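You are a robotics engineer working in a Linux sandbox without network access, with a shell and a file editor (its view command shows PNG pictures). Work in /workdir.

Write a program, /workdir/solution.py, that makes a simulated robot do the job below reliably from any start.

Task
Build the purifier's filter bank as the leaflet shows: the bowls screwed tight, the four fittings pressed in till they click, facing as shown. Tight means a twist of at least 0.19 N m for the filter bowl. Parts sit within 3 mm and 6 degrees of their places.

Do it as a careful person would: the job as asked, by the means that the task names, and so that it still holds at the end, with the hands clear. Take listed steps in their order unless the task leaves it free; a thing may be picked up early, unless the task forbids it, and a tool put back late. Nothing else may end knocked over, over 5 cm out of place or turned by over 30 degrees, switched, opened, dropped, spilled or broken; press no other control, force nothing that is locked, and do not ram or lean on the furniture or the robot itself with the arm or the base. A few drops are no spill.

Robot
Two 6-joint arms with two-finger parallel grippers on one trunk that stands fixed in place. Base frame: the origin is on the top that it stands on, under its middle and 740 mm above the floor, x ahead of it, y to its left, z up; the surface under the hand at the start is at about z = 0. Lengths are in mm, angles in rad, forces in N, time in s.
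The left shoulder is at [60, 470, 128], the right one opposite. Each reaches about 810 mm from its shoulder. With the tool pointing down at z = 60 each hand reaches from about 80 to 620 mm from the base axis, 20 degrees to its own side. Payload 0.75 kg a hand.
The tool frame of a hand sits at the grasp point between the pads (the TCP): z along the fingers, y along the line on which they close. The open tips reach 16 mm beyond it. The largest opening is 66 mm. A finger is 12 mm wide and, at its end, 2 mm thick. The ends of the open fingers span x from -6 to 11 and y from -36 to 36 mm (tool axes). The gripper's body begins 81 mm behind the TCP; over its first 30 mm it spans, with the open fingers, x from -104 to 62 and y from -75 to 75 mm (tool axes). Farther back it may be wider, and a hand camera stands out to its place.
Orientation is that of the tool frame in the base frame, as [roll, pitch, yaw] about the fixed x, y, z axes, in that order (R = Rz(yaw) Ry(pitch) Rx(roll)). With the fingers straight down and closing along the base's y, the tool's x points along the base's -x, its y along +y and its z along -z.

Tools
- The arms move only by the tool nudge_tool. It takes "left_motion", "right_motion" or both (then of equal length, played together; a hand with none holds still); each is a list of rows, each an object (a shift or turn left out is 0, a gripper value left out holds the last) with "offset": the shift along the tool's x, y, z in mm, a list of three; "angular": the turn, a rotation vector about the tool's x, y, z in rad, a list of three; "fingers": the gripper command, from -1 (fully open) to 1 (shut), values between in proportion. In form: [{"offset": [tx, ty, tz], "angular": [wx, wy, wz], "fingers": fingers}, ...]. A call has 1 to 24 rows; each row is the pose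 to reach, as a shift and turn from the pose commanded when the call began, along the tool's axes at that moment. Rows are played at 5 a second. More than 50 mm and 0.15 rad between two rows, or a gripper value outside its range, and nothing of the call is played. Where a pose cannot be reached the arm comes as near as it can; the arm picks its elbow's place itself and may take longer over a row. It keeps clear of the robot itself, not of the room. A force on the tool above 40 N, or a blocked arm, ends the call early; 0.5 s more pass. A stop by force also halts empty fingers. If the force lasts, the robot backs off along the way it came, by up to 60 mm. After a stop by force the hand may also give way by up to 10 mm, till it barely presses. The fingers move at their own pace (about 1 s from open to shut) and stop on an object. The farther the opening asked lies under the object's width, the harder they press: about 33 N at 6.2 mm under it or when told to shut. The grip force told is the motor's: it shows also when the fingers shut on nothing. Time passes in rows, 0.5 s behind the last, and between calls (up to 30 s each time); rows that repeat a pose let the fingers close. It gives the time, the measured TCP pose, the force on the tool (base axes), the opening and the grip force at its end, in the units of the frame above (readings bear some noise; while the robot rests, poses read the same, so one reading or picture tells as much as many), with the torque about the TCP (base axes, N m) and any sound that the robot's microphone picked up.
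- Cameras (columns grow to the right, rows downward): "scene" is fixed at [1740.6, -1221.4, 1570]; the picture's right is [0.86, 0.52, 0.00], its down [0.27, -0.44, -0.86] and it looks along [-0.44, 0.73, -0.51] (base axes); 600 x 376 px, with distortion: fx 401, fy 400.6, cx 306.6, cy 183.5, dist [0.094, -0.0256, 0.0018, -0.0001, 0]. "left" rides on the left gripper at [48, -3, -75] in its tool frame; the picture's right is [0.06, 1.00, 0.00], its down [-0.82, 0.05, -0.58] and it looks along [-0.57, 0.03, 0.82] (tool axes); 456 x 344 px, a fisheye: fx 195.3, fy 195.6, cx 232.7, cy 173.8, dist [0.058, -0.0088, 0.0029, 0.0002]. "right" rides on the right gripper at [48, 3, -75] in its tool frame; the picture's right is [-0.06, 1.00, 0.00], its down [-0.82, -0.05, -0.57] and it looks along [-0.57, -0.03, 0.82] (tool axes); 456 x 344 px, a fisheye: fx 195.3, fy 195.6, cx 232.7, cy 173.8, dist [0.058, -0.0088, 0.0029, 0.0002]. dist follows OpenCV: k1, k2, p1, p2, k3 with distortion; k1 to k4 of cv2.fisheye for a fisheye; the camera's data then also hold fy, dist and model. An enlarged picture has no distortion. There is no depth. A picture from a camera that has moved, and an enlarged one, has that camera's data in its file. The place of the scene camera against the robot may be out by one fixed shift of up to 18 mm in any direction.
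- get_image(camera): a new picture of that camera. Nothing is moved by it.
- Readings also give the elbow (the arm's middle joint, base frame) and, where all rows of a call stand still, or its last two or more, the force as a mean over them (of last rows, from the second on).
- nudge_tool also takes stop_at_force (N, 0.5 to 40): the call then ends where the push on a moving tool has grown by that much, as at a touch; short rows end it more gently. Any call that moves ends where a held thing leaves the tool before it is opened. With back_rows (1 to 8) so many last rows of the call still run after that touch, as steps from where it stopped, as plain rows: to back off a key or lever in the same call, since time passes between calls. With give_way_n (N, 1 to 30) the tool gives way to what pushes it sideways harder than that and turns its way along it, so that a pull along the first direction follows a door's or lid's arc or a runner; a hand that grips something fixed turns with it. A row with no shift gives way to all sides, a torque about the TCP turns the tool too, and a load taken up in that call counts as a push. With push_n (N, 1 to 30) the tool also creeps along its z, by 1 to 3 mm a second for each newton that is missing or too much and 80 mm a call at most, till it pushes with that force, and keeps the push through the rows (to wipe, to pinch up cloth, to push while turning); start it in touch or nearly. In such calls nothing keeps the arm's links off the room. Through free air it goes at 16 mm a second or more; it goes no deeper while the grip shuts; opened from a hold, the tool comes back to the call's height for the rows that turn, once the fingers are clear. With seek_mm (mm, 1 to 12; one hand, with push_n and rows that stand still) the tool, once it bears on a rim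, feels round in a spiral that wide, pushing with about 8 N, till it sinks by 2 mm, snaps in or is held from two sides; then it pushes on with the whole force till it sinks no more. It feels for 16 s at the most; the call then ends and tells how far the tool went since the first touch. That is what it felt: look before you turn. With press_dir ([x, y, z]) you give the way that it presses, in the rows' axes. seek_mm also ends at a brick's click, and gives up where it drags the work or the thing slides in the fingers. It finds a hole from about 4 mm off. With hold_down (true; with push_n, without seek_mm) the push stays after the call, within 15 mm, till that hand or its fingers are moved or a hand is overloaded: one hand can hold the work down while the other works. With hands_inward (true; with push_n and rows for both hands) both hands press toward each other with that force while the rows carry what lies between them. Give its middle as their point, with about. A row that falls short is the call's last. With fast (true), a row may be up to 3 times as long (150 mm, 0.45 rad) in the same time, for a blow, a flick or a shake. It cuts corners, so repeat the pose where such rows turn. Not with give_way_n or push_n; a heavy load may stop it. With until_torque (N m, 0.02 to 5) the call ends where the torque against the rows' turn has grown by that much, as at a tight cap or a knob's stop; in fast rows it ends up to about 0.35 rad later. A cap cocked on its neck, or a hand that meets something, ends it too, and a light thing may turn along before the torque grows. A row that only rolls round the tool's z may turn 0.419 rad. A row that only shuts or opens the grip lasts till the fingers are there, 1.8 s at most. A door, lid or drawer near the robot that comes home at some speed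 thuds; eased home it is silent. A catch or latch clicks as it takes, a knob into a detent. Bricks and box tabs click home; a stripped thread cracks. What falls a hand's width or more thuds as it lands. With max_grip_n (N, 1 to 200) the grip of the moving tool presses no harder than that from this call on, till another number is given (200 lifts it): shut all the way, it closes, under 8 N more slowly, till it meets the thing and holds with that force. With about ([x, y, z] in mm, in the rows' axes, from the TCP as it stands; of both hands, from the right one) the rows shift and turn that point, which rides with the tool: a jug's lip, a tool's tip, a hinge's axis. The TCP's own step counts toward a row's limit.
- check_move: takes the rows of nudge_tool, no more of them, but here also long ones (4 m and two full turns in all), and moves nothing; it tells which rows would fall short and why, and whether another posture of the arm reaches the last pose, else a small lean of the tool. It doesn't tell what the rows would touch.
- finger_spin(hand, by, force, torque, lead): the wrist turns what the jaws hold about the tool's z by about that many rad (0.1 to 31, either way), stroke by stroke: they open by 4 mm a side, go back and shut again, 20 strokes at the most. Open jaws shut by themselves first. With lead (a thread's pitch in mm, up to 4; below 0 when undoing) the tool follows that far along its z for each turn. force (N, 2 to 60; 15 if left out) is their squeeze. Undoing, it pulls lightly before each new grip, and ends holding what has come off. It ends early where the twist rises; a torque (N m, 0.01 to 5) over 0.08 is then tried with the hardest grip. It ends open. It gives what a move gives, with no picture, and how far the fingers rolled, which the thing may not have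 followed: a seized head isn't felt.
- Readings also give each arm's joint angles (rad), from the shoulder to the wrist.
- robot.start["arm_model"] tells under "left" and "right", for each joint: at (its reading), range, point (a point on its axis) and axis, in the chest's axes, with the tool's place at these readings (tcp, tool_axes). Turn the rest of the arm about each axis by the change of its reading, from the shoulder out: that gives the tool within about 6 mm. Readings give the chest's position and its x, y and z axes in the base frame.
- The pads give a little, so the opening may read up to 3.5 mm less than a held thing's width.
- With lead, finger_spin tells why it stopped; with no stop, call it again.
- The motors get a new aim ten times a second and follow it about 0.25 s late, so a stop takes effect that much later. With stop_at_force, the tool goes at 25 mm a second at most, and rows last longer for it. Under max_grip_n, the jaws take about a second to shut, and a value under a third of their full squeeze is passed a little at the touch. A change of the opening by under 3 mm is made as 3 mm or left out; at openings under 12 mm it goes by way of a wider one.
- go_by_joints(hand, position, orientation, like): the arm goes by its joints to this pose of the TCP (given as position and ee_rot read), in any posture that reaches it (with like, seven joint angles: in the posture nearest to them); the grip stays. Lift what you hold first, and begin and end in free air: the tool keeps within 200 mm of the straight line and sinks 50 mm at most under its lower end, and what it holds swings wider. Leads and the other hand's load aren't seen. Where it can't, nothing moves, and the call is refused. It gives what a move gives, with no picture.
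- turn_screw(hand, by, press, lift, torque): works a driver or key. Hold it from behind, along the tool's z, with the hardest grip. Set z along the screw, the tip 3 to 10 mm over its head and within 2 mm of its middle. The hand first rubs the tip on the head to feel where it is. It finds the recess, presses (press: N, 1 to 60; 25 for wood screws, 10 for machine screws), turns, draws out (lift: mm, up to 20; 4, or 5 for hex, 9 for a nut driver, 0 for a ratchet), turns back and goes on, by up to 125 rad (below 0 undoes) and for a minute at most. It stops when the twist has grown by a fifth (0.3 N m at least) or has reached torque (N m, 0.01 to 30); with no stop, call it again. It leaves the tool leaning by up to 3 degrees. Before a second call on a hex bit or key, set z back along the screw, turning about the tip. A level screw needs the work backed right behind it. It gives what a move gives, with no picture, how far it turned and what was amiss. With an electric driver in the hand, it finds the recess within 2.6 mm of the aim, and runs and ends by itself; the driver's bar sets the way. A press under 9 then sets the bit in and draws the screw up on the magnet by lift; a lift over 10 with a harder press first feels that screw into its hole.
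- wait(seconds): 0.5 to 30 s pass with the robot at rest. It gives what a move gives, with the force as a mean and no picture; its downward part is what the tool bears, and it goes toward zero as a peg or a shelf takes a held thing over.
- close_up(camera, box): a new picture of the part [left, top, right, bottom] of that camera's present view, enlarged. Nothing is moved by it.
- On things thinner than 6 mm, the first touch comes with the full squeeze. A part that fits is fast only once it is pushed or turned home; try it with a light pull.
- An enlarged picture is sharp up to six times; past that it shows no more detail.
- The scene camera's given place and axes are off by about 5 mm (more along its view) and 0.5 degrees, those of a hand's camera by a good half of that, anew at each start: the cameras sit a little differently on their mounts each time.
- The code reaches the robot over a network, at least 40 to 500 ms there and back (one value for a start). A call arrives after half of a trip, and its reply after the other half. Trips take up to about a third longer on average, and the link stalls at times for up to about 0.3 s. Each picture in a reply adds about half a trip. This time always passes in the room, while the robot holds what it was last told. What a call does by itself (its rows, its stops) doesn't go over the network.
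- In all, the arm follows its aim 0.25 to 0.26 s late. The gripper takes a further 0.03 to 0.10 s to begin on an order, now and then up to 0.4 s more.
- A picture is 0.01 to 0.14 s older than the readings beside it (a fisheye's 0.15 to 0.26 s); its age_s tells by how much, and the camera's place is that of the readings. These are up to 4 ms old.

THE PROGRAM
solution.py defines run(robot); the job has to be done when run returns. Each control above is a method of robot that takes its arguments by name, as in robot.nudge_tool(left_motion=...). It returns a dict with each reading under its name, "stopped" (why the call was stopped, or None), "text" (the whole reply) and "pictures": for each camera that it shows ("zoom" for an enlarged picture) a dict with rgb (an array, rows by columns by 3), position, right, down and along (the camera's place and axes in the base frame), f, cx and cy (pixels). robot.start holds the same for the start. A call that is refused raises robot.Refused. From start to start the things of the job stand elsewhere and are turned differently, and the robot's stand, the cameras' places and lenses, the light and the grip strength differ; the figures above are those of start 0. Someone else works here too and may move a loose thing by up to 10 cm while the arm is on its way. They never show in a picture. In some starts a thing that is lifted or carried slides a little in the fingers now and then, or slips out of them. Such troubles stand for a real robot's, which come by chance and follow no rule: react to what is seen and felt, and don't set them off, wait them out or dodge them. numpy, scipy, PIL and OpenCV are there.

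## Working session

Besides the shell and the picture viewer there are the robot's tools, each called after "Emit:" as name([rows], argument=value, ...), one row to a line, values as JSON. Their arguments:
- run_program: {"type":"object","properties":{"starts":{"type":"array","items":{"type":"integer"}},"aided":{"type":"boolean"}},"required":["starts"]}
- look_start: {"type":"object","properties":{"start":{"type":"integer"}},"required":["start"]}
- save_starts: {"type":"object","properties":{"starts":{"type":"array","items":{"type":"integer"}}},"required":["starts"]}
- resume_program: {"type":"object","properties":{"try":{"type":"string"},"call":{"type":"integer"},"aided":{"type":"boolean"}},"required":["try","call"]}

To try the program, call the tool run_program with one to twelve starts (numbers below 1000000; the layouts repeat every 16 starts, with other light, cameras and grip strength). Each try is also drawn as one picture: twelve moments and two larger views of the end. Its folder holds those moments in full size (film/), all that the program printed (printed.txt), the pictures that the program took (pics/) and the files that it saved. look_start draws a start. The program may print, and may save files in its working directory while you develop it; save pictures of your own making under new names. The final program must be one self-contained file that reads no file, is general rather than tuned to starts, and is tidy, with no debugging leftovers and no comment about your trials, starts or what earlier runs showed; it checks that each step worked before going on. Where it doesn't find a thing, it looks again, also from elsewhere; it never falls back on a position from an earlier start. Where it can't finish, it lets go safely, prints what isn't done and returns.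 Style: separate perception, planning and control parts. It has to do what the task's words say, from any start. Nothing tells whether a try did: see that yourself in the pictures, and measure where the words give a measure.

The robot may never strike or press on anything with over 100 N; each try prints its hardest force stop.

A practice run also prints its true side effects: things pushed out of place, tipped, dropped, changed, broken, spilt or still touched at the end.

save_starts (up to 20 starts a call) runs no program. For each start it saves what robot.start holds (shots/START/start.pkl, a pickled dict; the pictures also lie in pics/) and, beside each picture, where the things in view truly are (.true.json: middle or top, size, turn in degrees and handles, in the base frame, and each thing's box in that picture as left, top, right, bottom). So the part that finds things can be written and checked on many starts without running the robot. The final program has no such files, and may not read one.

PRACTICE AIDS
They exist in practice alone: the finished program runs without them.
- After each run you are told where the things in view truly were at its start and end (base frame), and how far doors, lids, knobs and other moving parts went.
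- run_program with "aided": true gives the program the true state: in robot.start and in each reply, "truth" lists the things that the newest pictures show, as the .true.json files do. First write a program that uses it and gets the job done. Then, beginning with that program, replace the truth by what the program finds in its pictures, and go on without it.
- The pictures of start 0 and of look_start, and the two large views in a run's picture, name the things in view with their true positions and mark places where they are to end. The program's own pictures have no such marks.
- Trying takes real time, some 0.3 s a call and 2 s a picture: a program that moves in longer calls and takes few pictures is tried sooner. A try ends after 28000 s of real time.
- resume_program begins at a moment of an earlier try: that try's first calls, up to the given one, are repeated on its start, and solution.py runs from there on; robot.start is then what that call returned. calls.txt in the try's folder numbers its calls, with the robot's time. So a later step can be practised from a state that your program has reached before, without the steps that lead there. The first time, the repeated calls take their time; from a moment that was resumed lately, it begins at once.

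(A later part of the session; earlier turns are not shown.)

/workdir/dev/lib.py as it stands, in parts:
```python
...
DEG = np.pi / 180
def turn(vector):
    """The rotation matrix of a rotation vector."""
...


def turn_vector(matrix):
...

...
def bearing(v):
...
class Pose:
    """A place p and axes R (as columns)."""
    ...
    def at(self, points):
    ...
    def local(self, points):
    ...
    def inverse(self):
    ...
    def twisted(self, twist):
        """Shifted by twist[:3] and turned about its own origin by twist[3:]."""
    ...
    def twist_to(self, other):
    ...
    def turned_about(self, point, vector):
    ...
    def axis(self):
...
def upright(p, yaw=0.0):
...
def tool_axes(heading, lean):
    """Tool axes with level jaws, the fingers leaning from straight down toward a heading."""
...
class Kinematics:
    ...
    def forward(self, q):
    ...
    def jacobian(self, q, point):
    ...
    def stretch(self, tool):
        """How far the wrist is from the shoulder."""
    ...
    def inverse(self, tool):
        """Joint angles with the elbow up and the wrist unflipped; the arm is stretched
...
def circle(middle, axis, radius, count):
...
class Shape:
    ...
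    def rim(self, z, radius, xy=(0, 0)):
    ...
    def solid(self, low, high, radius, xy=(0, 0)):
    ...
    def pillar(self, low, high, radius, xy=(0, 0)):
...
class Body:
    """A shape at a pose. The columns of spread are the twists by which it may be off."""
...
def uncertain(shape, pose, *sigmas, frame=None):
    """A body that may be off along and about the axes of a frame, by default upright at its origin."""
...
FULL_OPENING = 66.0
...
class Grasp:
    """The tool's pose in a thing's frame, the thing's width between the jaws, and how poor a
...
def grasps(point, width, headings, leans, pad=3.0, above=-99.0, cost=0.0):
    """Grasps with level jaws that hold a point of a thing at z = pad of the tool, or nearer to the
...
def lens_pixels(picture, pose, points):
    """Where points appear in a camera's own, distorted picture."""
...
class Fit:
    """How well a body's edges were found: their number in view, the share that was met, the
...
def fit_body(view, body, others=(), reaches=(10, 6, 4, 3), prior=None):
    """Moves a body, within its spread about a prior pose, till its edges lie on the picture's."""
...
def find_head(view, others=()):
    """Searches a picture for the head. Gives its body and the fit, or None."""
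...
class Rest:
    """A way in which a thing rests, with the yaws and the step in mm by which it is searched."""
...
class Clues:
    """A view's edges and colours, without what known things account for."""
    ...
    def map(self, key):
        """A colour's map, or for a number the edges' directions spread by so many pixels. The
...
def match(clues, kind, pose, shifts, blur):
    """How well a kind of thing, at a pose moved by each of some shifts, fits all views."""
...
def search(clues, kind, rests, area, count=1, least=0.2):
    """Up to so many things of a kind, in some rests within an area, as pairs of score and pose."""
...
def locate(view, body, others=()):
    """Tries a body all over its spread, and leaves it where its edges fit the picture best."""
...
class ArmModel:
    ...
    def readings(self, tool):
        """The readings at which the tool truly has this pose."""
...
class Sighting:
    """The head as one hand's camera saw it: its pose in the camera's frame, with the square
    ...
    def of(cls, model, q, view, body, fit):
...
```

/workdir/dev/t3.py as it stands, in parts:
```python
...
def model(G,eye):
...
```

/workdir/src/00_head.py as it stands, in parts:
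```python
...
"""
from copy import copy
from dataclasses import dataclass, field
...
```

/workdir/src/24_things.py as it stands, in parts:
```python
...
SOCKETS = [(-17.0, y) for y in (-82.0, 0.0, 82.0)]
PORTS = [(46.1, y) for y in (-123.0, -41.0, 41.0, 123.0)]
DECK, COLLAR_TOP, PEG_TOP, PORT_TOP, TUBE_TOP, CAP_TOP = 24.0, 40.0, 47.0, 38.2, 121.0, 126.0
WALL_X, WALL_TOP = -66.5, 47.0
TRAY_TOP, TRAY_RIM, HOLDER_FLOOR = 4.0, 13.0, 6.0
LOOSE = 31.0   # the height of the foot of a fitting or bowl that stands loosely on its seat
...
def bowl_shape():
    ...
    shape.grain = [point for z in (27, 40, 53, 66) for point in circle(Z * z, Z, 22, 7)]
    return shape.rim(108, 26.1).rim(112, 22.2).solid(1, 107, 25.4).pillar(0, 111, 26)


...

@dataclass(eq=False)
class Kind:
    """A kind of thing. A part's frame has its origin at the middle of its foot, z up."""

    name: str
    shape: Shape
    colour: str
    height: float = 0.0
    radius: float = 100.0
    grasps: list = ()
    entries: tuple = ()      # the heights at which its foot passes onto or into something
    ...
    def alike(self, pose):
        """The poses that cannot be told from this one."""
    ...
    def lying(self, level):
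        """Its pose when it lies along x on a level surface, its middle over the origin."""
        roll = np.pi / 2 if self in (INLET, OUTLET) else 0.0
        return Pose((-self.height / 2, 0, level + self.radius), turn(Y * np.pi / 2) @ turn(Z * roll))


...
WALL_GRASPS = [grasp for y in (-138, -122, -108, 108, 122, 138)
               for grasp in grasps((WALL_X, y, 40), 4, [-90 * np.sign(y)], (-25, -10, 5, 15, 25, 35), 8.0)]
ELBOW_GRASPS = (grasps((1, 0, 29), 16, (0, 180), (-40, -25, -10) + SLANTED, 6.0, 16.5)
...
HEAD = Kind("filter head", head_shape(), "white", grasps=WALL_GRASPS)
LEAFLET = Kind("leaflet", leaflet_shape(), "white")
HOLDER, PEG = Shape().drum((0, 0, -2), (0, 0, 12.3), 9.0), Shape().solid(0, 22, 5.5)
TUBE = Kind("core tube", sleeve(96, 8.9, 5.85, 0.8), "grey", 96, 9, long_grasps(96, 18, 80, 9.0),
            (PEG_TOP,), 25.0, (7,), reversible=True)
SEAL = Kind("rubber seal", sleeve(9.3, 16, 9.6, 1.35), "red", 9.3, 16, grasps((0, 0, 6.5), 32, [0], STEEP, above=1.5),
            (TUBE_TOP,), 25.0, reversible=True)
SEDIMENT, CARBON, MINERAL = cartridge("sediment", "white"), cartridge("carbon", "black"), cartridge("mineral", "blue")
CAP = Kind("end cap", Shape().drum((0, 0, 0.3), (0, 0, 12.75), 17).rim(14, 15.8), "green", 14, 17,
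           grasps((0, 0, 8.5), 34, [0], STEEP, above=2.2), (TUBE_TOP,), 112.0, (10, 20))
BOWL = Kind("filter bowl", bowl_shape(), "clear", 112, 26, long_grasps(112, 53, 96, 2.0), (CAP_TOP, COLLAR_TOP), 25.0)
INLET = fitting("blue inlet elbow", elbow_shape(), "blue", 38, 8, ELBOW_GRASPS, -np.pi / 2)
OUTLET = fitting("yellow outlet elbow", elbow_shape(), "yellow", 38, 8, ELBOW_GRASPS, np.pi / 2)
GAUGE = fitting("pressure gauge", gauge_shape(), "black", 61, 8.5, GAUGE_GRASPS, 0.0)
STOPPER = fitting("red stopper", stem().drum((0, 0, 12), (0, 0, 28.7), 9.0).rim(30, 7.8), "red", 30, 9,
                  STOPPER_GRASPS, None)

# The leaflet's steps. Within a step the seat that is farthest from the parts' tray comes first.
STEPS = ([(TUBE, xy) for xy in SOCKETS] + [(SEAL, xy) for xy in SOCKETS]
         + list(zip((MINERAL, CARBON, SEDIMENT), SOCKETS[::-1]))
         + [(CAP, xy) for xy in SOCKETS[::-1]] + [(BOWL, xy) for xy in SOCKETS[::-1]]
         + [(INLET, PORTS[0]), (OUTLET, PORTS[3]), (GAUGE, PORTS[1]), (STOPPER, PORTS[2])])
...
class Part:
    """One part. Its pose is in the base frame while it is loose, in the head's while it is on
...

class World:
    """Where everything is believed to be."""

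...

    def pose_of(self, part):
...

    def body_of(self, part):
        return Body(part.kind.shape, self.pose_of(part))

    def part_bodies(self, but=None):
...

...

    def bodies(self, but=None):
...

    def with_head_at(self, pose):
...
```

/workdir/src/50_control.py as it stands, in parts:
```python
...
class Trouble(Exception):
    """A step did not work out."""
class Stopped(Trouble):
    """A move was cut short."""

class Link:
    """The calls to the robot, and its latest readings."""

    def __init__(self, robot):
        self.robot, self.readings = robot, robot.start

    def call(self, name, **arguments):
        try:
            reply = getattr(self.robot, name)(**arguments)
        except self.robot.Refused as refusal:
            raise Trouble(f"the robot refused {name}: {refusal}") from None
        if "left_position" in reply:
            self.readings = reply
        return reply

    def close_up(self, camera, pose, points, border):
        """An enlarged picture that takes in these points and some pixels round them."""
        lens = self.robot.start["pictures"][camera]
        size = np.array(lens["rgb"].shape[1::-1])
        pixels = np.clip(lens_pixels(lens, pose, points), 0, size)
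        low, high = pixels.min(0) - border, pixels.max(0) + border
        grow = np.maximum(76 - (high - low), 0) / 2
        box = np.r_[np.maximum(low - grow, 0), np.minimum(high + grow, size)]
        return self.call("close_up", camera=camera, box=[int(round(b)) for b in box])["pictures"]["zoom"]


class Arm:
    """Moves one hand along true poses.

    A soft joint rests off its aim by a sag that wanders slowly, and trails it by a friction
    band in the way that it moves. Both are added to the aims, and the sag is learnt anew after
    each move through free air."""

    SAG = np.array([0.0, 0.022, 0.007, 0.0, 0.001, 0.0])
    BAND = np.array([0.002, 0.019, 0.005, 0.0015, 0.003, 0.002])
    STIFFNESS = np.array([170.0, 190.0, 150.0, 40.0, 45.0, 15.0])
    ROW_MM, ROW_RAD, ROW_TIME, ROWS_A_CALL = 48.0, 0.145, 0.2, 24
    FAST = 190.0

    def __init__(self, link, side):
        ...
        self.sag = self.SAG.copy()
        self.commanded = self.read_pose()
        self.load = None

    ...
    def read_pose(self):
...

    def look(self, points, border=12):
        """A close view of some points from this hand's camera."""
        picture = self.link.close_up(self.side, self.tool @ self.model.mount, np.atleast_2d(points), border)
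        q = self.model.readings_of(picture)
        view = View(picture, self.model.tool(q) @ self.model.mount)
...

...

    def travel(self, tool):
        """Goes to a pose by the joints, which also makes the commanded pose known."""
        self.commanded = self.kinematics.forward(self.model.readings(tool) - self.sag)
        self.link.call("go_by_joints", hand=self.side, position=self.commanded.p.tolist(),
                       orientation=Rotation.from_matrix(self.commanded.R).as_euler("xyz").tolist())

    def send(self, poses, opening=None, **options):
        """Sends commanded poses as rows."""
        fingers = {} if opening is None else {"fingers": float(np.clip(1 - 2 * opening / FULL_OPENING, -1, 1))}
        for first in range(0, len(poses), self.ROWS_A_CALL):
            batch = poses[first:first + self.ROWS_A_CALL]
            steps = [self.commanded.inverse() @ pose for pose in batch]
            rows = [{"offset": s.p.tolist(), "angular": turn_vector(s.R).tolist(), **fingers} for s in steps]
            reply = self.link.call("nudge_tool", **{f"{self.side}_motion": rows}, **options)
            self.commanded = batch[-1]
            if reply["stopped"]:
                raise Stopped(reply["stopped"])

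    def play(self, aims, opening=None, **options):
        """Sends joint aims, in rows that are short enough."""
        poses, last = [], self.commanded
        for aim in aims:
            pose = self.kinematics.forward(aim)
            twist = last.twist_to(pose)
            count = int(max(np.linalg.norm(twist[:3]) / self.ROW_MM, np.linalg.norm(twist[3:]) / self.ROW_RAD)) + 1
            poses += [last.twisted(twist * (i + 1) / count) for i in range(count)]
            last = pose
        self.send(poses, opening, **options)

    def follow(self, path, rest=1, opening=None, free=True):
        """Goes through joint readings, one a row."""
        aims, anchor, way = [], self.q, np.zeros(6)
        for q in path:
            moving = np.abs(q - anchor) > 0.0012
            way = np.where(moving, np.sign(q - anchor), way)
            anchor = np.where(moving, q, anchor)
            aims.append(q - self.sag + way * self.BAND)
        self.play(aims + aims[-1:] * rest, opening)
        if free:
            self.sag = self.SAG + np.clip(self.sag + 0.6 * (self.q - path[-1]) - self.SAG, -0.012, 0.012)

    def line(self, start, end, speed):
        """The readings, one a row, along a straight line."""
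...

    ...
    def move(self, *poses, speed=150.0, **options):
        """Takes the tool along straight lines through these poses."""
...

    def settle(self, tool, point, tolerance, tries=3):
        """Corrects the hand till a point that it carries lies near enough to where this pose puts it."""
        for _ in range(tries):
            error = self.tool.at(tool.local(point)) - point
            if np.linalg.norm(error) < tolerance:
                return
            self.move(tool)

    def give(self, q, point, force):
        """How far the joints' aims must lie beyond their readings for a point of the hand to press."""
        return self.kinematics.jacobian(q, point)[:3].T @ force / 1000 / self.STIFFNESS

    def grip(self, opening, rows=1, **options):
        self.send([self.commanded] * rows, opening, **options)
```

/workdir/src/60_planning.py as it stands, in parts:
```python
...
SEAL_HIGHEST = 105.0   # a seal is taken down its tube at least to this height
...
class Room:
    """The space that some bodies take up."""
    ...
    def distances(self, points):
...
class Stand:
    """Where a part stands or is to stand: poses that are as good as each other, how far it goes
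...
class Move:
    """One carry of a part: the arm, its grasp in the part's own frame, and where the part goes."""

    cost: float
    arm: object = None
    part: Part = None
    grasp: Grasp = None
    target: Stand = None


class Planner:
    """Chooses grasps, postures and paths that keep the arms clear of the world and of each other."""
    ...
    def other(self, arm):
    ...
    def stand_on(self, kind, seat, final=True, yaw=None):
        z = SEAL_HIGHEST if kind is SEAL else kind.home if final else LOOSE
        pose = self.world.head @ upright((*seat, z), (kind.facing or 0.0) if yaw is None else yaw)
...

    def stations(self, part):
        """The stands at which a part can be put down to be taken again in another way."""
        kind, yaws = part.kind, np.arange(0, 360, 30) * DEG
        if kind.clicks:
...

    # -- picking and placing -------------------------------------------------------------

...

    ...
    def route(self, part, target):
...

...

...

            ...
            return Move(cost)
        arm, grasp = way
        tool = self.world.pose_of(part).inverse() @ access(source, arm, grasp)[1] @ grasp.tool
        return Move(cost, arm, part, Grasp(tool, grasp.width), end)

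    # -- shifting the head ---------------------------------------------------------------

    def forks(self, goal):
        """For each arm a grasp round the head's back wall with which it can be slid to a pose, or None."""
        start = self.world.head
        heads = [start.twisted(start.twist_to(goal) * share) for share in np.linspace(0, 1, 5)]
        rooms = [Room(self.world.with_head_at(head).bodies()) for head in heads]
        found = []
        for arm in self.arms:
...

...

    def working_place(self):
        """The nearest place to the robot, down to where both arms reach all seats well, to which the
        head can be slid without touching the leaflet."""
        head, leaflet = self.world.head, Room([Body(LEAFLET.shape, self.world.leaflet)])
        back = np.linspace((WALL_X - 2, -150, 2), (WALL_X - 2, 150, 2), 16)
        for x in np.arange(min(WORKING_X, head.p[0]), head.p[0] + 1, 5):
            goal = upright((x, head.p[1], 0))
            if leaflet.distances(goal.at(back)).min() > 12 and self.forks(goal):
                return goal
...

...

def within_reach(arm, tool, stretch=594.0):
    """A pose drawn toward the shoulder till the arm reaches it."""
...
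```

View /workdir/view/a.png

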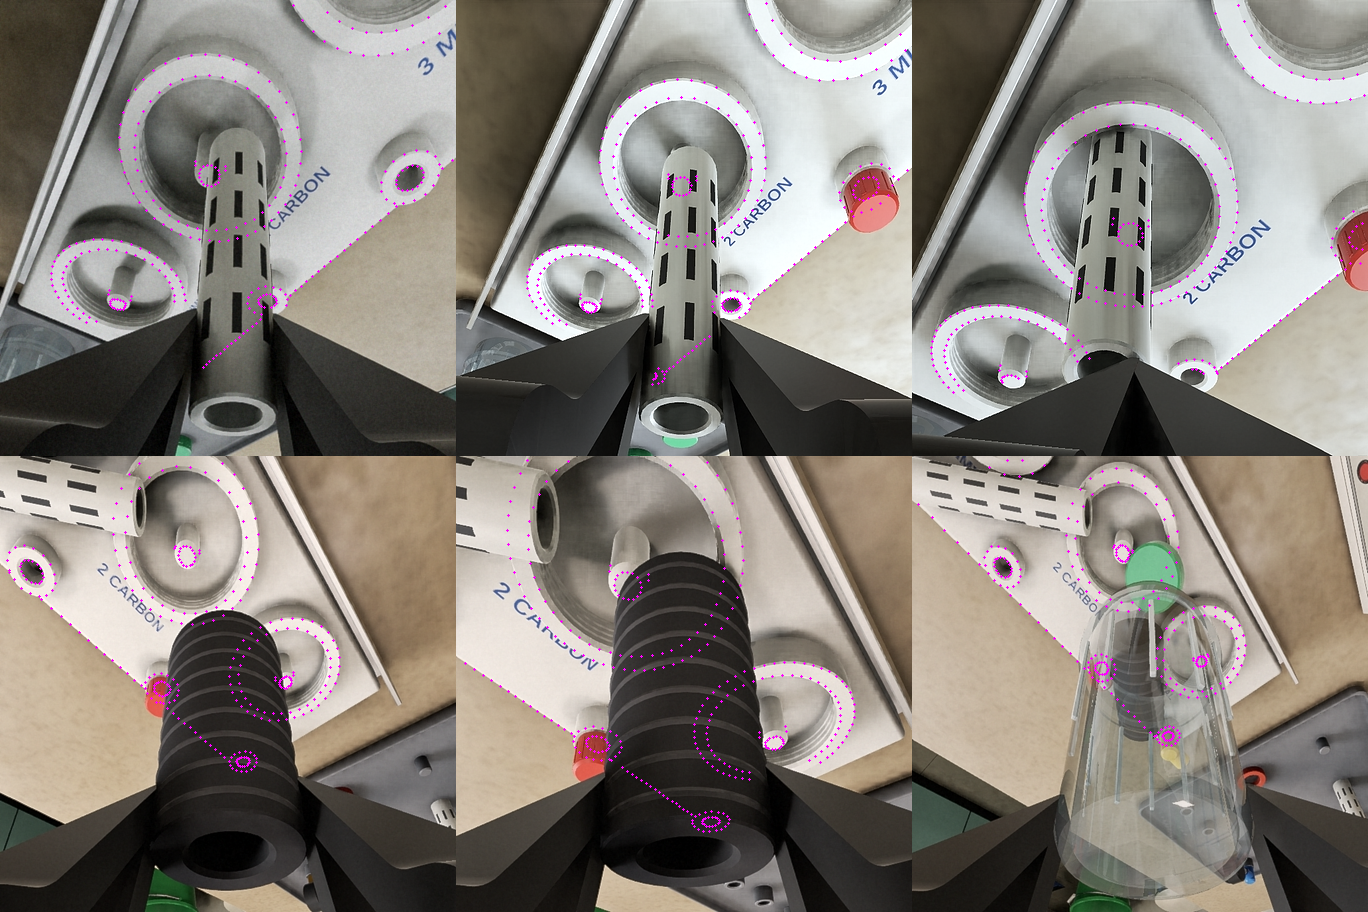

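```bash
cd /workdir; python3 - <<'E'
import re
def sub(path,old,new,count=1):
    s=open(path).read(); assert old in s,(path,old); open(path,'w').write(s.replace(old,new,count))
# ---------------- things
p='src/24_things.py'
sub(p,'''    return shape.rim(108, 26.1).rim(112, 22.2).solid(1, 107, 25.4).pillar(0, 111, 26)''',
'''    shape.spots = [point for z in (33, 70, 102) for point in circle(Z * z, Z, 20, 6)]
    return shape.rim(108, 26.1).rim(112, 22.2).solid(1, 107, 25.4).solid(15.3, 18.7, 28.8).pillar(0, 111, 26)''')
sub(p,'''        """Its pose when it lies along x on a level surface, its middle over the origin."""
        roll = np.pi / 2 if self in (INLET, OUTLET) else 0.0
        return Pose((-self.height / 2, 0, level + self.radius), turn(Y * np.pi / 2) @ turn(Z * roll))''',
'''        """The poses in which it can lie along x on a level surface, its middle over the origin."""
        rolls = [0.0] if self.facing is None else [self.facing, self.facing + np.pi]
        return [Pose((-self.height / 2, 0, level + self.radius), turn(Y * np.pi / 2) @ turn(Z * roll))
                for roll in rolls if self.height > 2 * self.radius]''')
sub(p,'''for grasp in grasps((WALL_X, y, 40), 4, [-90 * np.sign(y)], (-25, -10, 5, 15, 25, 35), 8.0)]''',
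'''for skew in (0, -15, 15) for grasp in grasps((WALL_X, y, 40), 4, [skew - 90 * np.sign(y)],
                                                            (-25, -10, 5, 15, 25, 35), 8.0, cost=abs(skew) / 30)]''')
sub(p,'''class World:''','''@dataclass
class Load:
    """A held part, its pose in the tool's frame, and its width between the jaws."""

    part: Part
    hold: Pose
    width: float


class World:''')
sub(p,'''    def body_of(self, part):''','''    def set(self, part, pose, seat=None):
        part.pose, part.seat = self.head.inverse() @ pose if seat else pose, seat

    def part_on(self, seat, kind):
        return next((part for part in self.parts if part.seat == seat and part.kind is kind), None)

    def body_of(self, part):''')
# ---------------- control
p='src/50_control.py'
s=open(p).read()
a=s.index('class Link:'); b=s.index('class Arm:')
s=s[:a]+'''class Link:
    """The calls to the robot, its latest readings and the sounds that it has heard."""

    ROWS_A_CALL = 24

    def __init__(self, robot):
        self.robot, self.readings, self.sounds = robot, robot.start, ""

    def call(self, name, **arguments):
        try:
            reply = getattr(self.robot, name)(**arguments)
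        except self.robot.Refused as refusal:
            raise Trouble(f"the robot refused {name}: {refusal}") from None
        if "left_position" in reply:
            self.readings = reply
        self.sounds += str(reply.get("heard", ""))
        return reply

    def nudge(self, motions, opening=None, **options):
        """Sends, for one arm or for both, a list of commanded poses as rows."""
        fingers = {} if opening is None else {"fingers": float(np.clip(1 - 2 * opening / FULL_OPENING, -1, 1))}
        for first in range(0, max(map(len, motions.values())), self.ROWS_A_CALL):
            batches = {arm: poses[first:first + self.ROWS_A_CALL] for arm, poses in motions.items()}
            rows = {f"{arm.side}_motion": [{"offset": step.p.tolist(), "angular": turn_vector(step.R).tolist(), **fingers}
                                           for step in (arm.commanded.inverse() @ pose for pose in batch)]
                    for arm, batch in batches.items()}
            stopped = self.call("nudge_tool", **rows, **options)["stopped"]
            for arm, batch in batches.items():
                arm.commanded = arm.kinematics.forward(arm.q - arm.sag) if stopped else batch[-1]
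                arm.in_step = arm.in_step and not stopped
            if stopped:
                raise Stopped(stopped)


'''+s[b:]
open(p,'w').write(s)
sub(p,"ROW_MM, ROW_RAD, ROW_TIME, ROWS_A_CALL = 48.0, 0.145, 0.2, 24\n    FAST = 190.0","ROW_MM, ROW_RAD, ROW_TIME = 48.0, 0.145, 0.2\n    FAST = 190.0\n    WIDE_BOX = (112, 4, 352, 204)")
sub(p,"        self.commanded = self.read_pose()\n","        self.commanded, self.in_step = self.read_pose(), False\n")
sub(p,'''    def look(self, points, border=12):
        """A close view of some points from this hand's camera."""
        picture = self.link.close_up(self.side, self.tool @ self.model.mount, np.atleast_2d(points), border)
''','''    def box_round(self, points, border):
        """The part of this hand's picture that takes in some points and some pixels round them."""
        lens = self.link.robot.start["pictures"][self.side]
        size = np.array(lens["rgb"].shape[1::-1])
        pixels = np.clip(lens_pixels(lens, self.tool @ self.model.mount, points), 0, size)
        low, high = pixels.min(0) - border, pixels.max(0) + border
        grow = np.maximum(76 - (high - low), 0) / 2
        return np.r_[np.maximum(low - grow, 0), np.minimum(high + grow, size)]

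    def look(self, points=None, border=12):
        """A close view of some points from this hand's camera, or else a wide one."""
        box = self.WIDE_BOX if points is None else self.box_round(points, border)
        picture = self.link.call("close_up", camera=self.side, box=[int(round(b)) for b in box])["pictures"]["zoom"]
''')
s=open(p).read()
a=s.index('    def travel(self'); b=s.index('    def line(self')
s=s[:a]+'''    def travel(self, tool):
        """Goes to a pose by the joints, which also makes the commanded pose known."""
        commanded = self.kinematics.forward(self.model.readings(tool) - self.sag)
        reply = self.link.call("go_by_joints", hand=self.side, position=commanded.p.tolist(),
                               orientation=Rotation.from_matrix(commanded.R).as_euler("xyz").tolist())
        self.commanded, self.in_step = commanded, not reply["stopped"]
        if reply["stopped"]:
            self.commanded = self.kinematics.forward(self.q - self.sag)
            raise Stopped(reply["stopped"])

    def aims(self, path):
        """The joints' aims that make them go through some readings."""
        aims, anchor, way = [], self.q, np.zeros(6)
        for q in path:
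            moving = np.abs(q - anchor) > 0.0012
            way = np.where(moving, np.sign(q - anchor), way)
            anchor = np.where(moving, q, anchor)
            aims.append(q - self.sag + way * self.BAND)
        return aims

    def play(self, aims, opening=None, **options):
        """Sends joint aims, in rows that are short enough."""
        poses, last = [], self.commanded
        for aim in aims:
            pose = self.kinematics.forward(aim)
            twist = last.twist_to(pose)
            count = int(max(np.linalg.norm(twist[:3]) / self.ROW_MM, np.linalg.norm(twist[3:]) / self.ROW_RAD)) + 1
            poses += [last.twisted(twist * (i + 1) / count) for i in range(count)]
            last = pose
        self.link.nudge({self: poses}, opening, **options)

    def follow(self, path, rest=1, opening=None, free=True, **options):
        """Goes through joint readings, one a row."""
        aims = self.aims(path)
        self.play(aims + aims[-1:] * rest, opening, **options)
        if free:
            miss = self.q - path[-1]
            self.sag = self.SAG + np.clip(self.sag + 0.6 * miss - self.SAG, -0.012, 0.012)
            self.in_step = self.in_step and np.abs(miss).max() < 0.035

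'''+s[b:]
a=s.index('    def settle(self')
s=s[:a]+'''    def settle(self, tool, point, tolerance, tries=3):
        """Corrects the hand till a point that it carries lies near enough to where this pose puts it."""
        for _ in range(tries):
            if np.linalg.norm(self.tool.at(tool.local(point)) - point) < tolerance:
                return
            self.move(tool)

    def press(self, tool, point, force):
        """Presses down with a point of the hand, which stays at a pose."""
        q = self.model.readings(tool)
        give = self.kinematics.jacobian(q, point)[2] * -force / 1000 / self.STIFFNESS
        aim = q - self.sag + give + np.sign(give) * self.BAND * [0, 1, 1, 0, 1, 0]
        self.play([*np.linspace(self.kinematics.inverse(self.commanded), aim, 4)[1:], aim, aim])

    def relax(self):
        """Takes the strain off the arm, so that it does not spring when it lets go."""
        self.move(self.tool, free=False)

    def grip(self, opening):
        self.link.nudge({self: [self.commanded] * 2}, opening)


def move_together(ends, speed):
    """Takes both hands along straight lines to their ends in the same time."""
    starts = {arm: arm.tool for arm in ends}
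    twists = {arm: starts[arm].twist_to(end) for arm, end in ends.items()}
    count = int(max(map(twist_length, twists.values())) / (Arm.ROW_TIME * speed)) + 1
    shares = [*np.linspace(0, 1, count + 1)[1:], 1.0]
    paths = {arm: [arm.model.readings(starts[arm].twisted(twists[arm] * share)) for share in shares] for arm in ends}
    next(iter(ends)).link.nudge({arm: [arm.kinematics.forward(aim) for aim in arm.aims(paths[arm])] for arm in ends})
'''
open(p,'w').write(s)
# ---------------- planning
p='src/60_planning.py'
sub(p,'''    """One carry of a part: the arm, its grasp in the part's own frame, and where the part goes."""

    cost: float
    arm: object = None
    part: Part = None
''','''    """One carry of a part: the arm, the pose to which its grasp refers, and where the part goes."""

    cost: float
    arm: Arm = None
    part: Part = None
    pose: Pose = None
''')
sub(p,'''        arm, grasp = way
        tool = self.world.pose_of(part).inverse() @ access(source, arm, grasp)[1] @ grasp.tool
        return Move(cost, arm, part, Grasp(tool, grasp.width), end)
''','''        arm, grasp = way
        return Move(cost, arm, part, access(source, arm, grasp)[1], grasp, end)

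    def landing(self, arm, stands):
        """Of some stands, the one at which an arm best puts down its load, and the load's pose there."""
        load, room = arm.load, self.room()
        grasp = Grasp(load.hold.inverse(), load.width)
        options = [(*self.access(arm, load.part.kind, stand, grasp, room), stand) for stand in stands]
        cost, pose, stand = min(options, key=lambda option: option[0], default=(np.inf, None, None))
        return (stand, pose) if cost < np.inf else None
''')
sub(p,"z = SEAL_HIGHEST if kind is SEAL else kind.home if final else LOOSE","z = SEAL_HIGHEST if kind is SEAL else LOOSE if kind.clicks and not final else kind.home")
s=open(p).read()
a=s.index('        kind, yaws = part.kind, np.arange(0, 360, 30) * DEG'); b=s.index('    # -- picking and placing')
s=s[:a]+'''        kind, world, yaws = part.kind, self.world, np.arange(0, 360, 30) * DEG
        taken = [other.seat for other in world.parts if other is not part]
        seats = [seat for seat in (PORTS if kind.clicks else SOCKETS if kind is TUBE else []) if seat not in taken]
        stands = [self.stand_on(kind, seat, False, yaw) for seat in seats
                  for yaw in (yaws if kind.facing is not None else [0.0])]
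        points = world.clearings + [world.head.at((120, 0, 0))]
        poses = [Pose(point) for point in points if kind.radius > 15]
        if part.pose and part.pose.axis[2] < 0.7:
            poses += [part.pose.turned_about(part.pose.at(kind.middle), Z * yaw) for yaw in yaws[1:]]
        if not kind.clicks:
            poses += [upright(point, yaw) @ pose for point in world.clearings for yaw in yaws for pose in kind.lying(0)]
        room = self.room(part)
        return stands + [Stand(kind.alike(pose)) for pose in poses if room.distances(pose.at(kind.shape.skin)).min() > 8]

'''+s[b:]
open(p,'w').write(s)
sub(p,'''    def forks(self, goal):
        """For each arm a grasp round the head's back wall with which it can be slid to a pose, or None."""
        start = self.world.head
        heads = [start.twisted(start.twist_to(goal) * share) for share in np.linspace(0, 1, 5)]
        rooms = [Room(self.world.with_head_at(head).bodies()) for head in heads]
''','''    def forks(self, goal, world=None):
        """For each arm a grasp round the head's back wall with which it can be slid to a pose, or None."""
        world = world or self.world
        start = world.head
        heads = [start.twisted(start.twist_to(goal) * share) for share in np.linspace(0, 1, 5)]
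        rooms = [Room(world.with_head_at(head).bodies()) for head in heads]
''')
sub(p,'''        head can be slid without touching the leaflet."""
        head, leaflet = self.world.head, Room([Body(LEAFLET.shape, self.world.leaflet)])
''','''        head can be slid without touching the leaflet, and from which it can be slid back once built."""
        head, leaflet = self.world.head, Room([Body(LEAFLET.shape, self.world.leaflet)])
        built = copy(self.world)
        built.parts = [Part(kind, upright((*seat, kind.home), kind.facing or 0.0), seat) for kind, seat in STEPS]
''')
sub(p,"> 12 and self.forks(goal):","> 12 and self.forks(goal) and self.forks(goal, built):")
sub(p,'''def within_reach(''','''def parking(arm):
    return Pose((330, arm.sign * 440, 290), tool_axes(0, 0.1))


def viewpoint(arm, target, distance, heading=0.0, lean=0.2, roll=0.0):
    """A pose from which a hand points at a target, leaning further where it has to reach."""
    for lean in np.arange(lean, 1.15, 0.03):
        axes = tool_axes(bearing(target - arm.kinematics.shoulder) + arm.sign * heading, lean) @ turn(-Z * arm.sign * roll)
        tool = Pose(target - axes[:, 2] * distance, axes)
        if arm.kinematics.stretch(tool) < 580:
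            break
    return within_reach(arm, tool)


def within_reach(''')
E
cat > src/45_tracking.py <<'E'
# --------------------------------------------------------------------------------------
# Keeping the world up to date
# --------------------------------------------------------------------------------------

# The match from which on a search believes in a thing, in the order in which they are searched for.
LEAST_MATCH = {SEAL: 0.45, OUTLET: 0.14, INLET: 0.12, STOPPER: 0.3, CAP: 0.35, MINERAL: 0.38, CARBON: 0.38,
               TUBE: 0.38, GAUGE: 0.28, SEDIMENT: 0.4, BOWL: 0.2}
LEAFLET_AREA = [[200, -220], [440, 220]]


def rests(kind, as_laid_out):
    """The ways in which a kind of part may rest: as on its tray, or in any way."""
    yaws = [0] if kind.facing is None else kind.facing / DEG + np.arange(-20, 21 if as_laid_out else 340, 20)
    found = [Rest(Pose(Z * (HOLDER_FLOOR if kind.clicks else TRAY_TOP)), np.array(yaws) * DEG)]
    if kind is BOWL or not as_laid_out:
        yaws = np.arange(0, 180 if kind.reversible else 360, 9 if kind.height > 70 else 20) * DEG
        found += [Rest(pose, yaws, 5.0 if kind.height > 70 else 3.5) for pose in kind.lying(TRAY_TOP / 2)]
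    return found


def is_met(fit, share, count=20):
    return fit.count >= count and fit.share >= share


class Tracker:
    """Brings the world up to date from views."""

    def __init__(self, world):
        self.world = world
        self.phantoms = []   # what a search took for a part and a close look did not

    def find_leaflet(self, views):
        clues = [Clues(view, self.world.bodies()) for view in views]
        found = search(clues, LEAFLET, [Rest(Pose(), np.arange(-30, 31, 4) * DEG, 9.0)], LEAFLET_AREA, least=0.3)
        note('leaflet', [(round(s, 2), p.p, round(p.yaw / DEG)) for s, p in found])  #dev
        self.world.leaflet = found[0][1] if found else None

    def find_parts(self, views, parts, area, as_laid_out):
        """Searches an area for missing parts."""
        clues = [Clues(view, self.world.bodies() + self.phantoms) for view in views]
        for kind, least in LEAST_MATCH.items():
            wanted = [part for part in parts if part.kind is kind]
            found = search(clues, kind, rests(kind, as_laid_out), area, len(wanted), least) if wanted else []
            if wanted: note('found', kind.name, len(wanted), [(round(s, 2), p.p.round(), round(p.axis[2], 1)) for s, p in found])  #dev
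            for part, (_, pose) in zip(wanted, found):
                self.world.set(part, pose)

    def note_trays(self):
        """Takes the trays' pegs, holders and middles from the parts as they are laid out."""
        world = self.world
        standing = [part for part in world.parts if part.pose and part.pose.axis[2] > 0.7]
        world.holders = [Body(HOLDER if part.kind.clicks else PEG, part.pose) for part in standing
                         if part.kind.clicks or part.kind is TUBE]
        rows = [[part.pose.p for part in standing if part.kind in kinds] for kinds in ((SEAL,), (SEDIMENT, CARBON, MINERAL))]
        world.clearings = [np.median(row, axis=0) for row in rows if row]

    def follow_head(self, view, load=None):
        """The head's pose as a view has it, which takes in the errors that the arm has there, or None."""
        world = self.world
        others = world.part_bodies() + ([Body(load.part.kind.shape, view.tool @ load.hold)] if load else [])
        for shift, yaw in ((3, 0.015), (12, 0.08)):
            body = uncertain(HEAD.shape, world.head, shift, shift, 1, 0.004, 0.004, yaw)
            fit = locate(view, body, others)
            note('head', view.index, fit.count, round(fit.share, 2), world.head.twist_to(body.pose) * [1, 1, 1, 57, 57, 57])  #dev
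            if is_met(fit, 0.42, 40):
                world.head = upright(body.pose.p * [1, 1, 0], body.pose.yaw)
                return body.pose
        return None

    def follow_loose(self, view, part):
        """Whether a part that rests on a tray or the table is still about where it was."""
        kind, lies = part.kind, part.pose.axis[2] < 0.7
        tilt, yaw = (0.02, 0.1) if lies else (0.01, 0.0 if kind.facing is None else 0.15)
        body = uncertain(kind.shape, part.pose, 4, 4, 1.5, tilt, tilt, yaw, frame=Pose(part.pose.at(kind.middle)))
        fit = locate(view, body, self.world.bodies(part))
        note('loose', kind.name, view.index, fit.count, round(fit.share, 2), part.pose.twist_to(body.pose) * [1, 1, 1, 57, 57, 57], 'match', round(shown(view, kind, body.pose), 2))  #dev
        if not is_met(fit, 0.3) or shown(view, kind, body.pose) < 0.1:
            return False
        self.world.set(part, body.pose if lies else upright(body.pose.p, body.pose.yaw))
        return True

    def follow_seated(self, view, head, part, height_spread):
        """Whether a part is on its seat of the head as this arm sees that."""
        kind, prior = part.kind, head @ upright((*part.seat, part.pose.p[2]), part.pose.yaw)
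        body = uncertain(kind.shape, prior, 0.6, 0.6, height_spread, 0.015, 0.015, 0.0 if kind.facing is None else 0.12)
        others = [other for other in self.world.with_head_at(head).bodies(part) if kind is not BOWL or other.shape is HEAD.shape]
        fit = locate(view, body, others)
        note('seated', kind.name, view.index, fit.count, round(fit.share, 2), (head.inverse() @ body.pose).p - [*part.seat, 0], body.pose.axis[:2] * 57, 'yaw', round((head.inverse() @ body.pose).yaw / DEG, 1), 'match', round(shown(view, kind, body.pose), 2))  #dev
        if not is_met(fit, 0.25, 10):
            return False
        part.pose = head.inverse() @ body.pose
        return True

    def follow_load(self, view, load):
        """Whether a held part is in the hand, and how it lies there."""
        kind = load.part.kind
        for scale in (1, 3):
            body = uncertain(kind.shape, view.tool @ load.hold, 2.5 * scale, 0.6, 2.5 * scale, 0.02, 0.06 * scale, 0.02,
                             frame=view.tool @ Pose(Z * 5))
            fit = locate(view, body)
            hold = view.tool.inverse() @ body.pose
            note('load', kind.name, view.index, fit.count, round(fit.share, 2), load.hold.twist_to(hold) * [1, 1, 1, 57, 57, 57], 'match', round(shown(view, kind, body.pose), 2))  #dev
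            if is_met(fit, 0.3, 15):
                load.hold = hold
                return True
        return False


def shown(view, kind, pose):
    """How well a view bears out, by colour and edges, that a kind of thing has a pose."""
    return float(match([Clues(view)], kind, pose, np.zeros((1, 3)), 0.6)[0])
E
cat > src/70_scout.py <<'E'
# ======================================================================================
# Skills: getting about and looking
# ======================================================================================

# The views of the head from which an arm is calibrated: distance, heading, lean and roll.
CALIBRATION_VIEWS = [(230, 0.5, 0.15, 0.2), (190, 0.7, 0.55, 0.0), (190, 0.0, 0.75, 0.6),
                     (130, -0.3, 0.3, -0.3), (130, -0.1, 0.1, 0.9), (130, 0.6, 0.3, -0.6)]
SPARE_VIEWS = [(250, 0.0, 0.3, 0.0), (200, 0.4, 0.4, 0.5), (160, 0.2, 0.5, -0.4), (160, 0.3, 0.2, 0.4)]
HEAD_GUESS = upright((460, 0, 0))
HEAD_CORNERS = [(x, y, COLLAR_TOP) for x in (-55, 60) for y in (-135, 135)]
TRAY_PLACES = [(400, 260), (560, 260), (560, 450), (400, 470)]
SEARCH_PLACES = [(x, y, 0) for x in (330, 470, 610) for y in range(-600, 601, 200)]


class Scout:
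    """Takes the hands to where they have to be, and looks through their cameras."""

    def __init__(self, world, arms):
        self.world, self.arms = world, arms
        self.planner, self.tracker = Planner(world, arms), Tracker(world)

    # -- getting about -------------------------------------------------------------------

    def transfer(self, arm, goal, opening=None):
        arm.follow(self.planner.path(arm, goal, opening or 0), rest=2, opening=opening)
        if not arm.in_step:
            arm.travel(goal)

    def park(self, arm):
        if np.linalg.norm(arm.tool.p - parking(arm).p) > 40:
            self.transfer(arm, parking(arm))

    def go(self, arm, goal, opening=None):
        """Takes one hand to a pose, with the other one out of its way."""
        self.park(self.planner.other(arm))
        self.transfer(arm, goal, opening)

    # -- the first look round ------------------------------------------------------------

    def calibrate(self):
        """Finds the head, and from several views of it the errors of both arms."""
        sightings = []
        for arm in self.arms:
            arm.travel(Pose((350, arm.sign * 430, 300), tool_axes(0, 0.1)))
        for arm in self.arms:
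            count = 0
            for way in CALIBRATION_VIEWS + SPARE_VIEWS:
                if count < len(CALIBRATION_VIEWS):
                    count += self.sight_head(arm, way, sightings, count)
            if count < 4:
                raise Trouble(f"the {arm.side} hand does not find the filter head")
            arm.move(Pose((350, arm.sign * 330, 280), tool_axes(-arm.sign * 0.4, 0.2)))

    def sight_head(self, arm, way, sightings, count):
        head = self.world.head or HEAD_GUESS
        arm.move(viewpoint(arm, head.at(Z * COLLAR_TOP), *way), rest=2)
        view = arm.look(head.at(HEAD_CORNERS), 15 if count else 45)
        body, fit = uncertain(HEAD.shape, head, 4, 4, 4, 0.02, 0.02, 0.02), Fit()
        if count >= 2:
            fit = fit_body(view, body, (), (14, 10, 6, 4, 3))
        if not is_met(fit, 0.55):
            body, fit = find_head(view) or (body, fit)
        if not is_met(fit, 0.5):
            return False
        sightings.append(Sighting.of(arm.model, view.q, view, body, fit))
        guess = self.world.head or upright(body.pose.p * [1, 1, 0], body.pose.yaw)
        self.world.head = calibrate([other.model for other in self.arms], sightings, guess)[0]
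        note('calib', arm.side, fit.count, round(fit.share, 2), self.world.head.p, round(self.world.head.yaw / DEG, 1))  #dev
        return True

    def survey(self):
        """Looks at the leaflet and over both trays."""
        views = {}
        for arm in self.arms:
            tools = [Pose((420, arm.sign * 330, 300), tool_axes(-arm.sign * 1.9, 0.55))]
            tools += [viewpoint(arm, np.array([x, arm.sign * y, 0.0]), 290) for x, y in TRAY_PLACES]
            views[arm] = [self.wide_view(arm, tool) for tool in tools]
            arm.move(parking(arm), speed=Arm.FAST)
        self.tracker.find_leaflet([view for arm in self.arms for view in views[arm][:2]])
        for lean in (0.4, 0.7):
            if not self.world.leaflet:
                tools = [Pose((480, arm.sign * 280, 320), tool_axes(-arm.sign * 2.1, lean)) for arm in self.arms]
                self.tracker.find_leaflet([self.wide_view(arm, tool) for arm, tool in zip(self.arms, tools)])
        if not self.world.leaflet:
            raise Trouble("the leaflet is not found, so the arms cannot keep clear of it")
        for arm, kinds in zip(self.arms, TRAYS):
            parts = [part for part in self.world.parts if part.kind in kinds]
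            area = np.sort([[260, arm.sign * 100], [700, arm.sign * 620]], axis=0)
            self.tracker.find_parts(views[arm], parts, area, True)
        self.tracker.note_trays()

    @staticmethod
    def wide_view(arm, tool):
        arm.move(tool, speed=230, rest=2)
        return arm.look()

    # -- looking again -------------------------------------------------------------------

    def hunt(self, part, near):
        """Searches for a missing part, beginning near a point."""
        places = sorted(SEARCH_PLACES, key=lambda place: np.linalg.norm((place - near)[:2]))
        for place in np.array([near * [1, 1, 0], *places], float):
            arm, views = self.arms[int(place[1] < 0)], []
            for heading, roll in ((-0.3, 0.0), (0.5, 0.5)):
                tool = viewpoint(arm, place, 270, heading, 0.2, roll)
                with suppress(Trouble):
                    self.go(arm, tool, FULL_OPENING)
                    views.append(arm.look())
            if views:
                self.tracker.find_parts(views, [part], [place[:2] - 130, place[:2] + 130], False)
            if part.pose:
                return
        raise Hopeless(f"the {part.kind.name} is not found")

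    def see_head(self, arm, seat=(0, 0)):
        """The head's pose as an arm sees it round a seat."""
        near = np.clip([(seat[0] + x, seat[1] + y, COLLAR_TOP) for x in (-85, 85) for y in (-95, 95)],
                       (-55, -140, 0), (65, 140, COLLAR_TOP))
        pose = self.tracker.follow_head(arm.look(self.world.head.at(near), 6), arm.load)
        pose = pose or self.tracker.follow_head(arm.look(), arm.load)
        if not pose:
            raise HeadLost("the filter head is not where it was")
        return pose

    def refind_head(self):
        """Looks for the head from above, first where it was and then all over."""
        for arm, way in product(self.arms, SPARE_VIEWS[:2]):
            with suppress(Trouble):
                self.go(arm, viewpoint(arm, self.world.head.at(Z * 90), *way))
                view = arm.look(self.world.head.at(HEAD_CORNERS), 45)
                if self.tracker.follow_head(view, arm.load):
                    return
                old, found = self.world.head, find_head(view)
                self.world.head = upright(found[0].pose.p * [1, 1, 0], found[0].pose.yaw) if found else old
                if found and self.tracker.follow_head(view, arm.load):
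                    return
                self.world.head = old
        raise Hopeless("the filter head is not found")

    def see_part(self, arm, part, height_spread=2.5):
        """Whether a part is where it is believed to be. The belief is refined if so."""
        head = self.see_head(arm, part.seat) if part.seat else None
        view = arm.look(self.world.pose_of(part).at(part.kind.shape.skin), 14)
        if part.seat:
            return self.tracker.follow_seated(view, head, part, height_spread)
        return self.tracker.follow_loose(view, part)

    def see_load(self, arm):
        load = arm.load
        return self.tracker.follow_load(arm.look((arm.tool @ load.hold).at(load.part.kind.shape.skin), 12), load)
E
python3 - <<'E'
def sub(path,old,new,count=1):
    s=open(path).read(); assert old in s,(path,old); open(path,'w').write(s.replace(old,new,count))
sub('/workdir/src/50_control.py','''class Link:''','''class HeadLost(Trouble):
    """The head has to be searched for."""


class Hopeless(Exception):
    """The job cannot go on."""


class Link:''')
sub('/workdir/src/00_head.py','from copy import copy','from contextlib import suppress\nfrom copy import copy')
sub('/workdir/src/24_things.py','''# The leaflet's steps.''','''TRAYS = [(TUBE, SEAL, INLET, OUTLET, GAUGE, STOPPER), (SEDIMENT, CARBON, MINERAL, CAP, BOWL)]   # left, right
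# The leaflet's steps.''')
E
```

```text
(no output)
```

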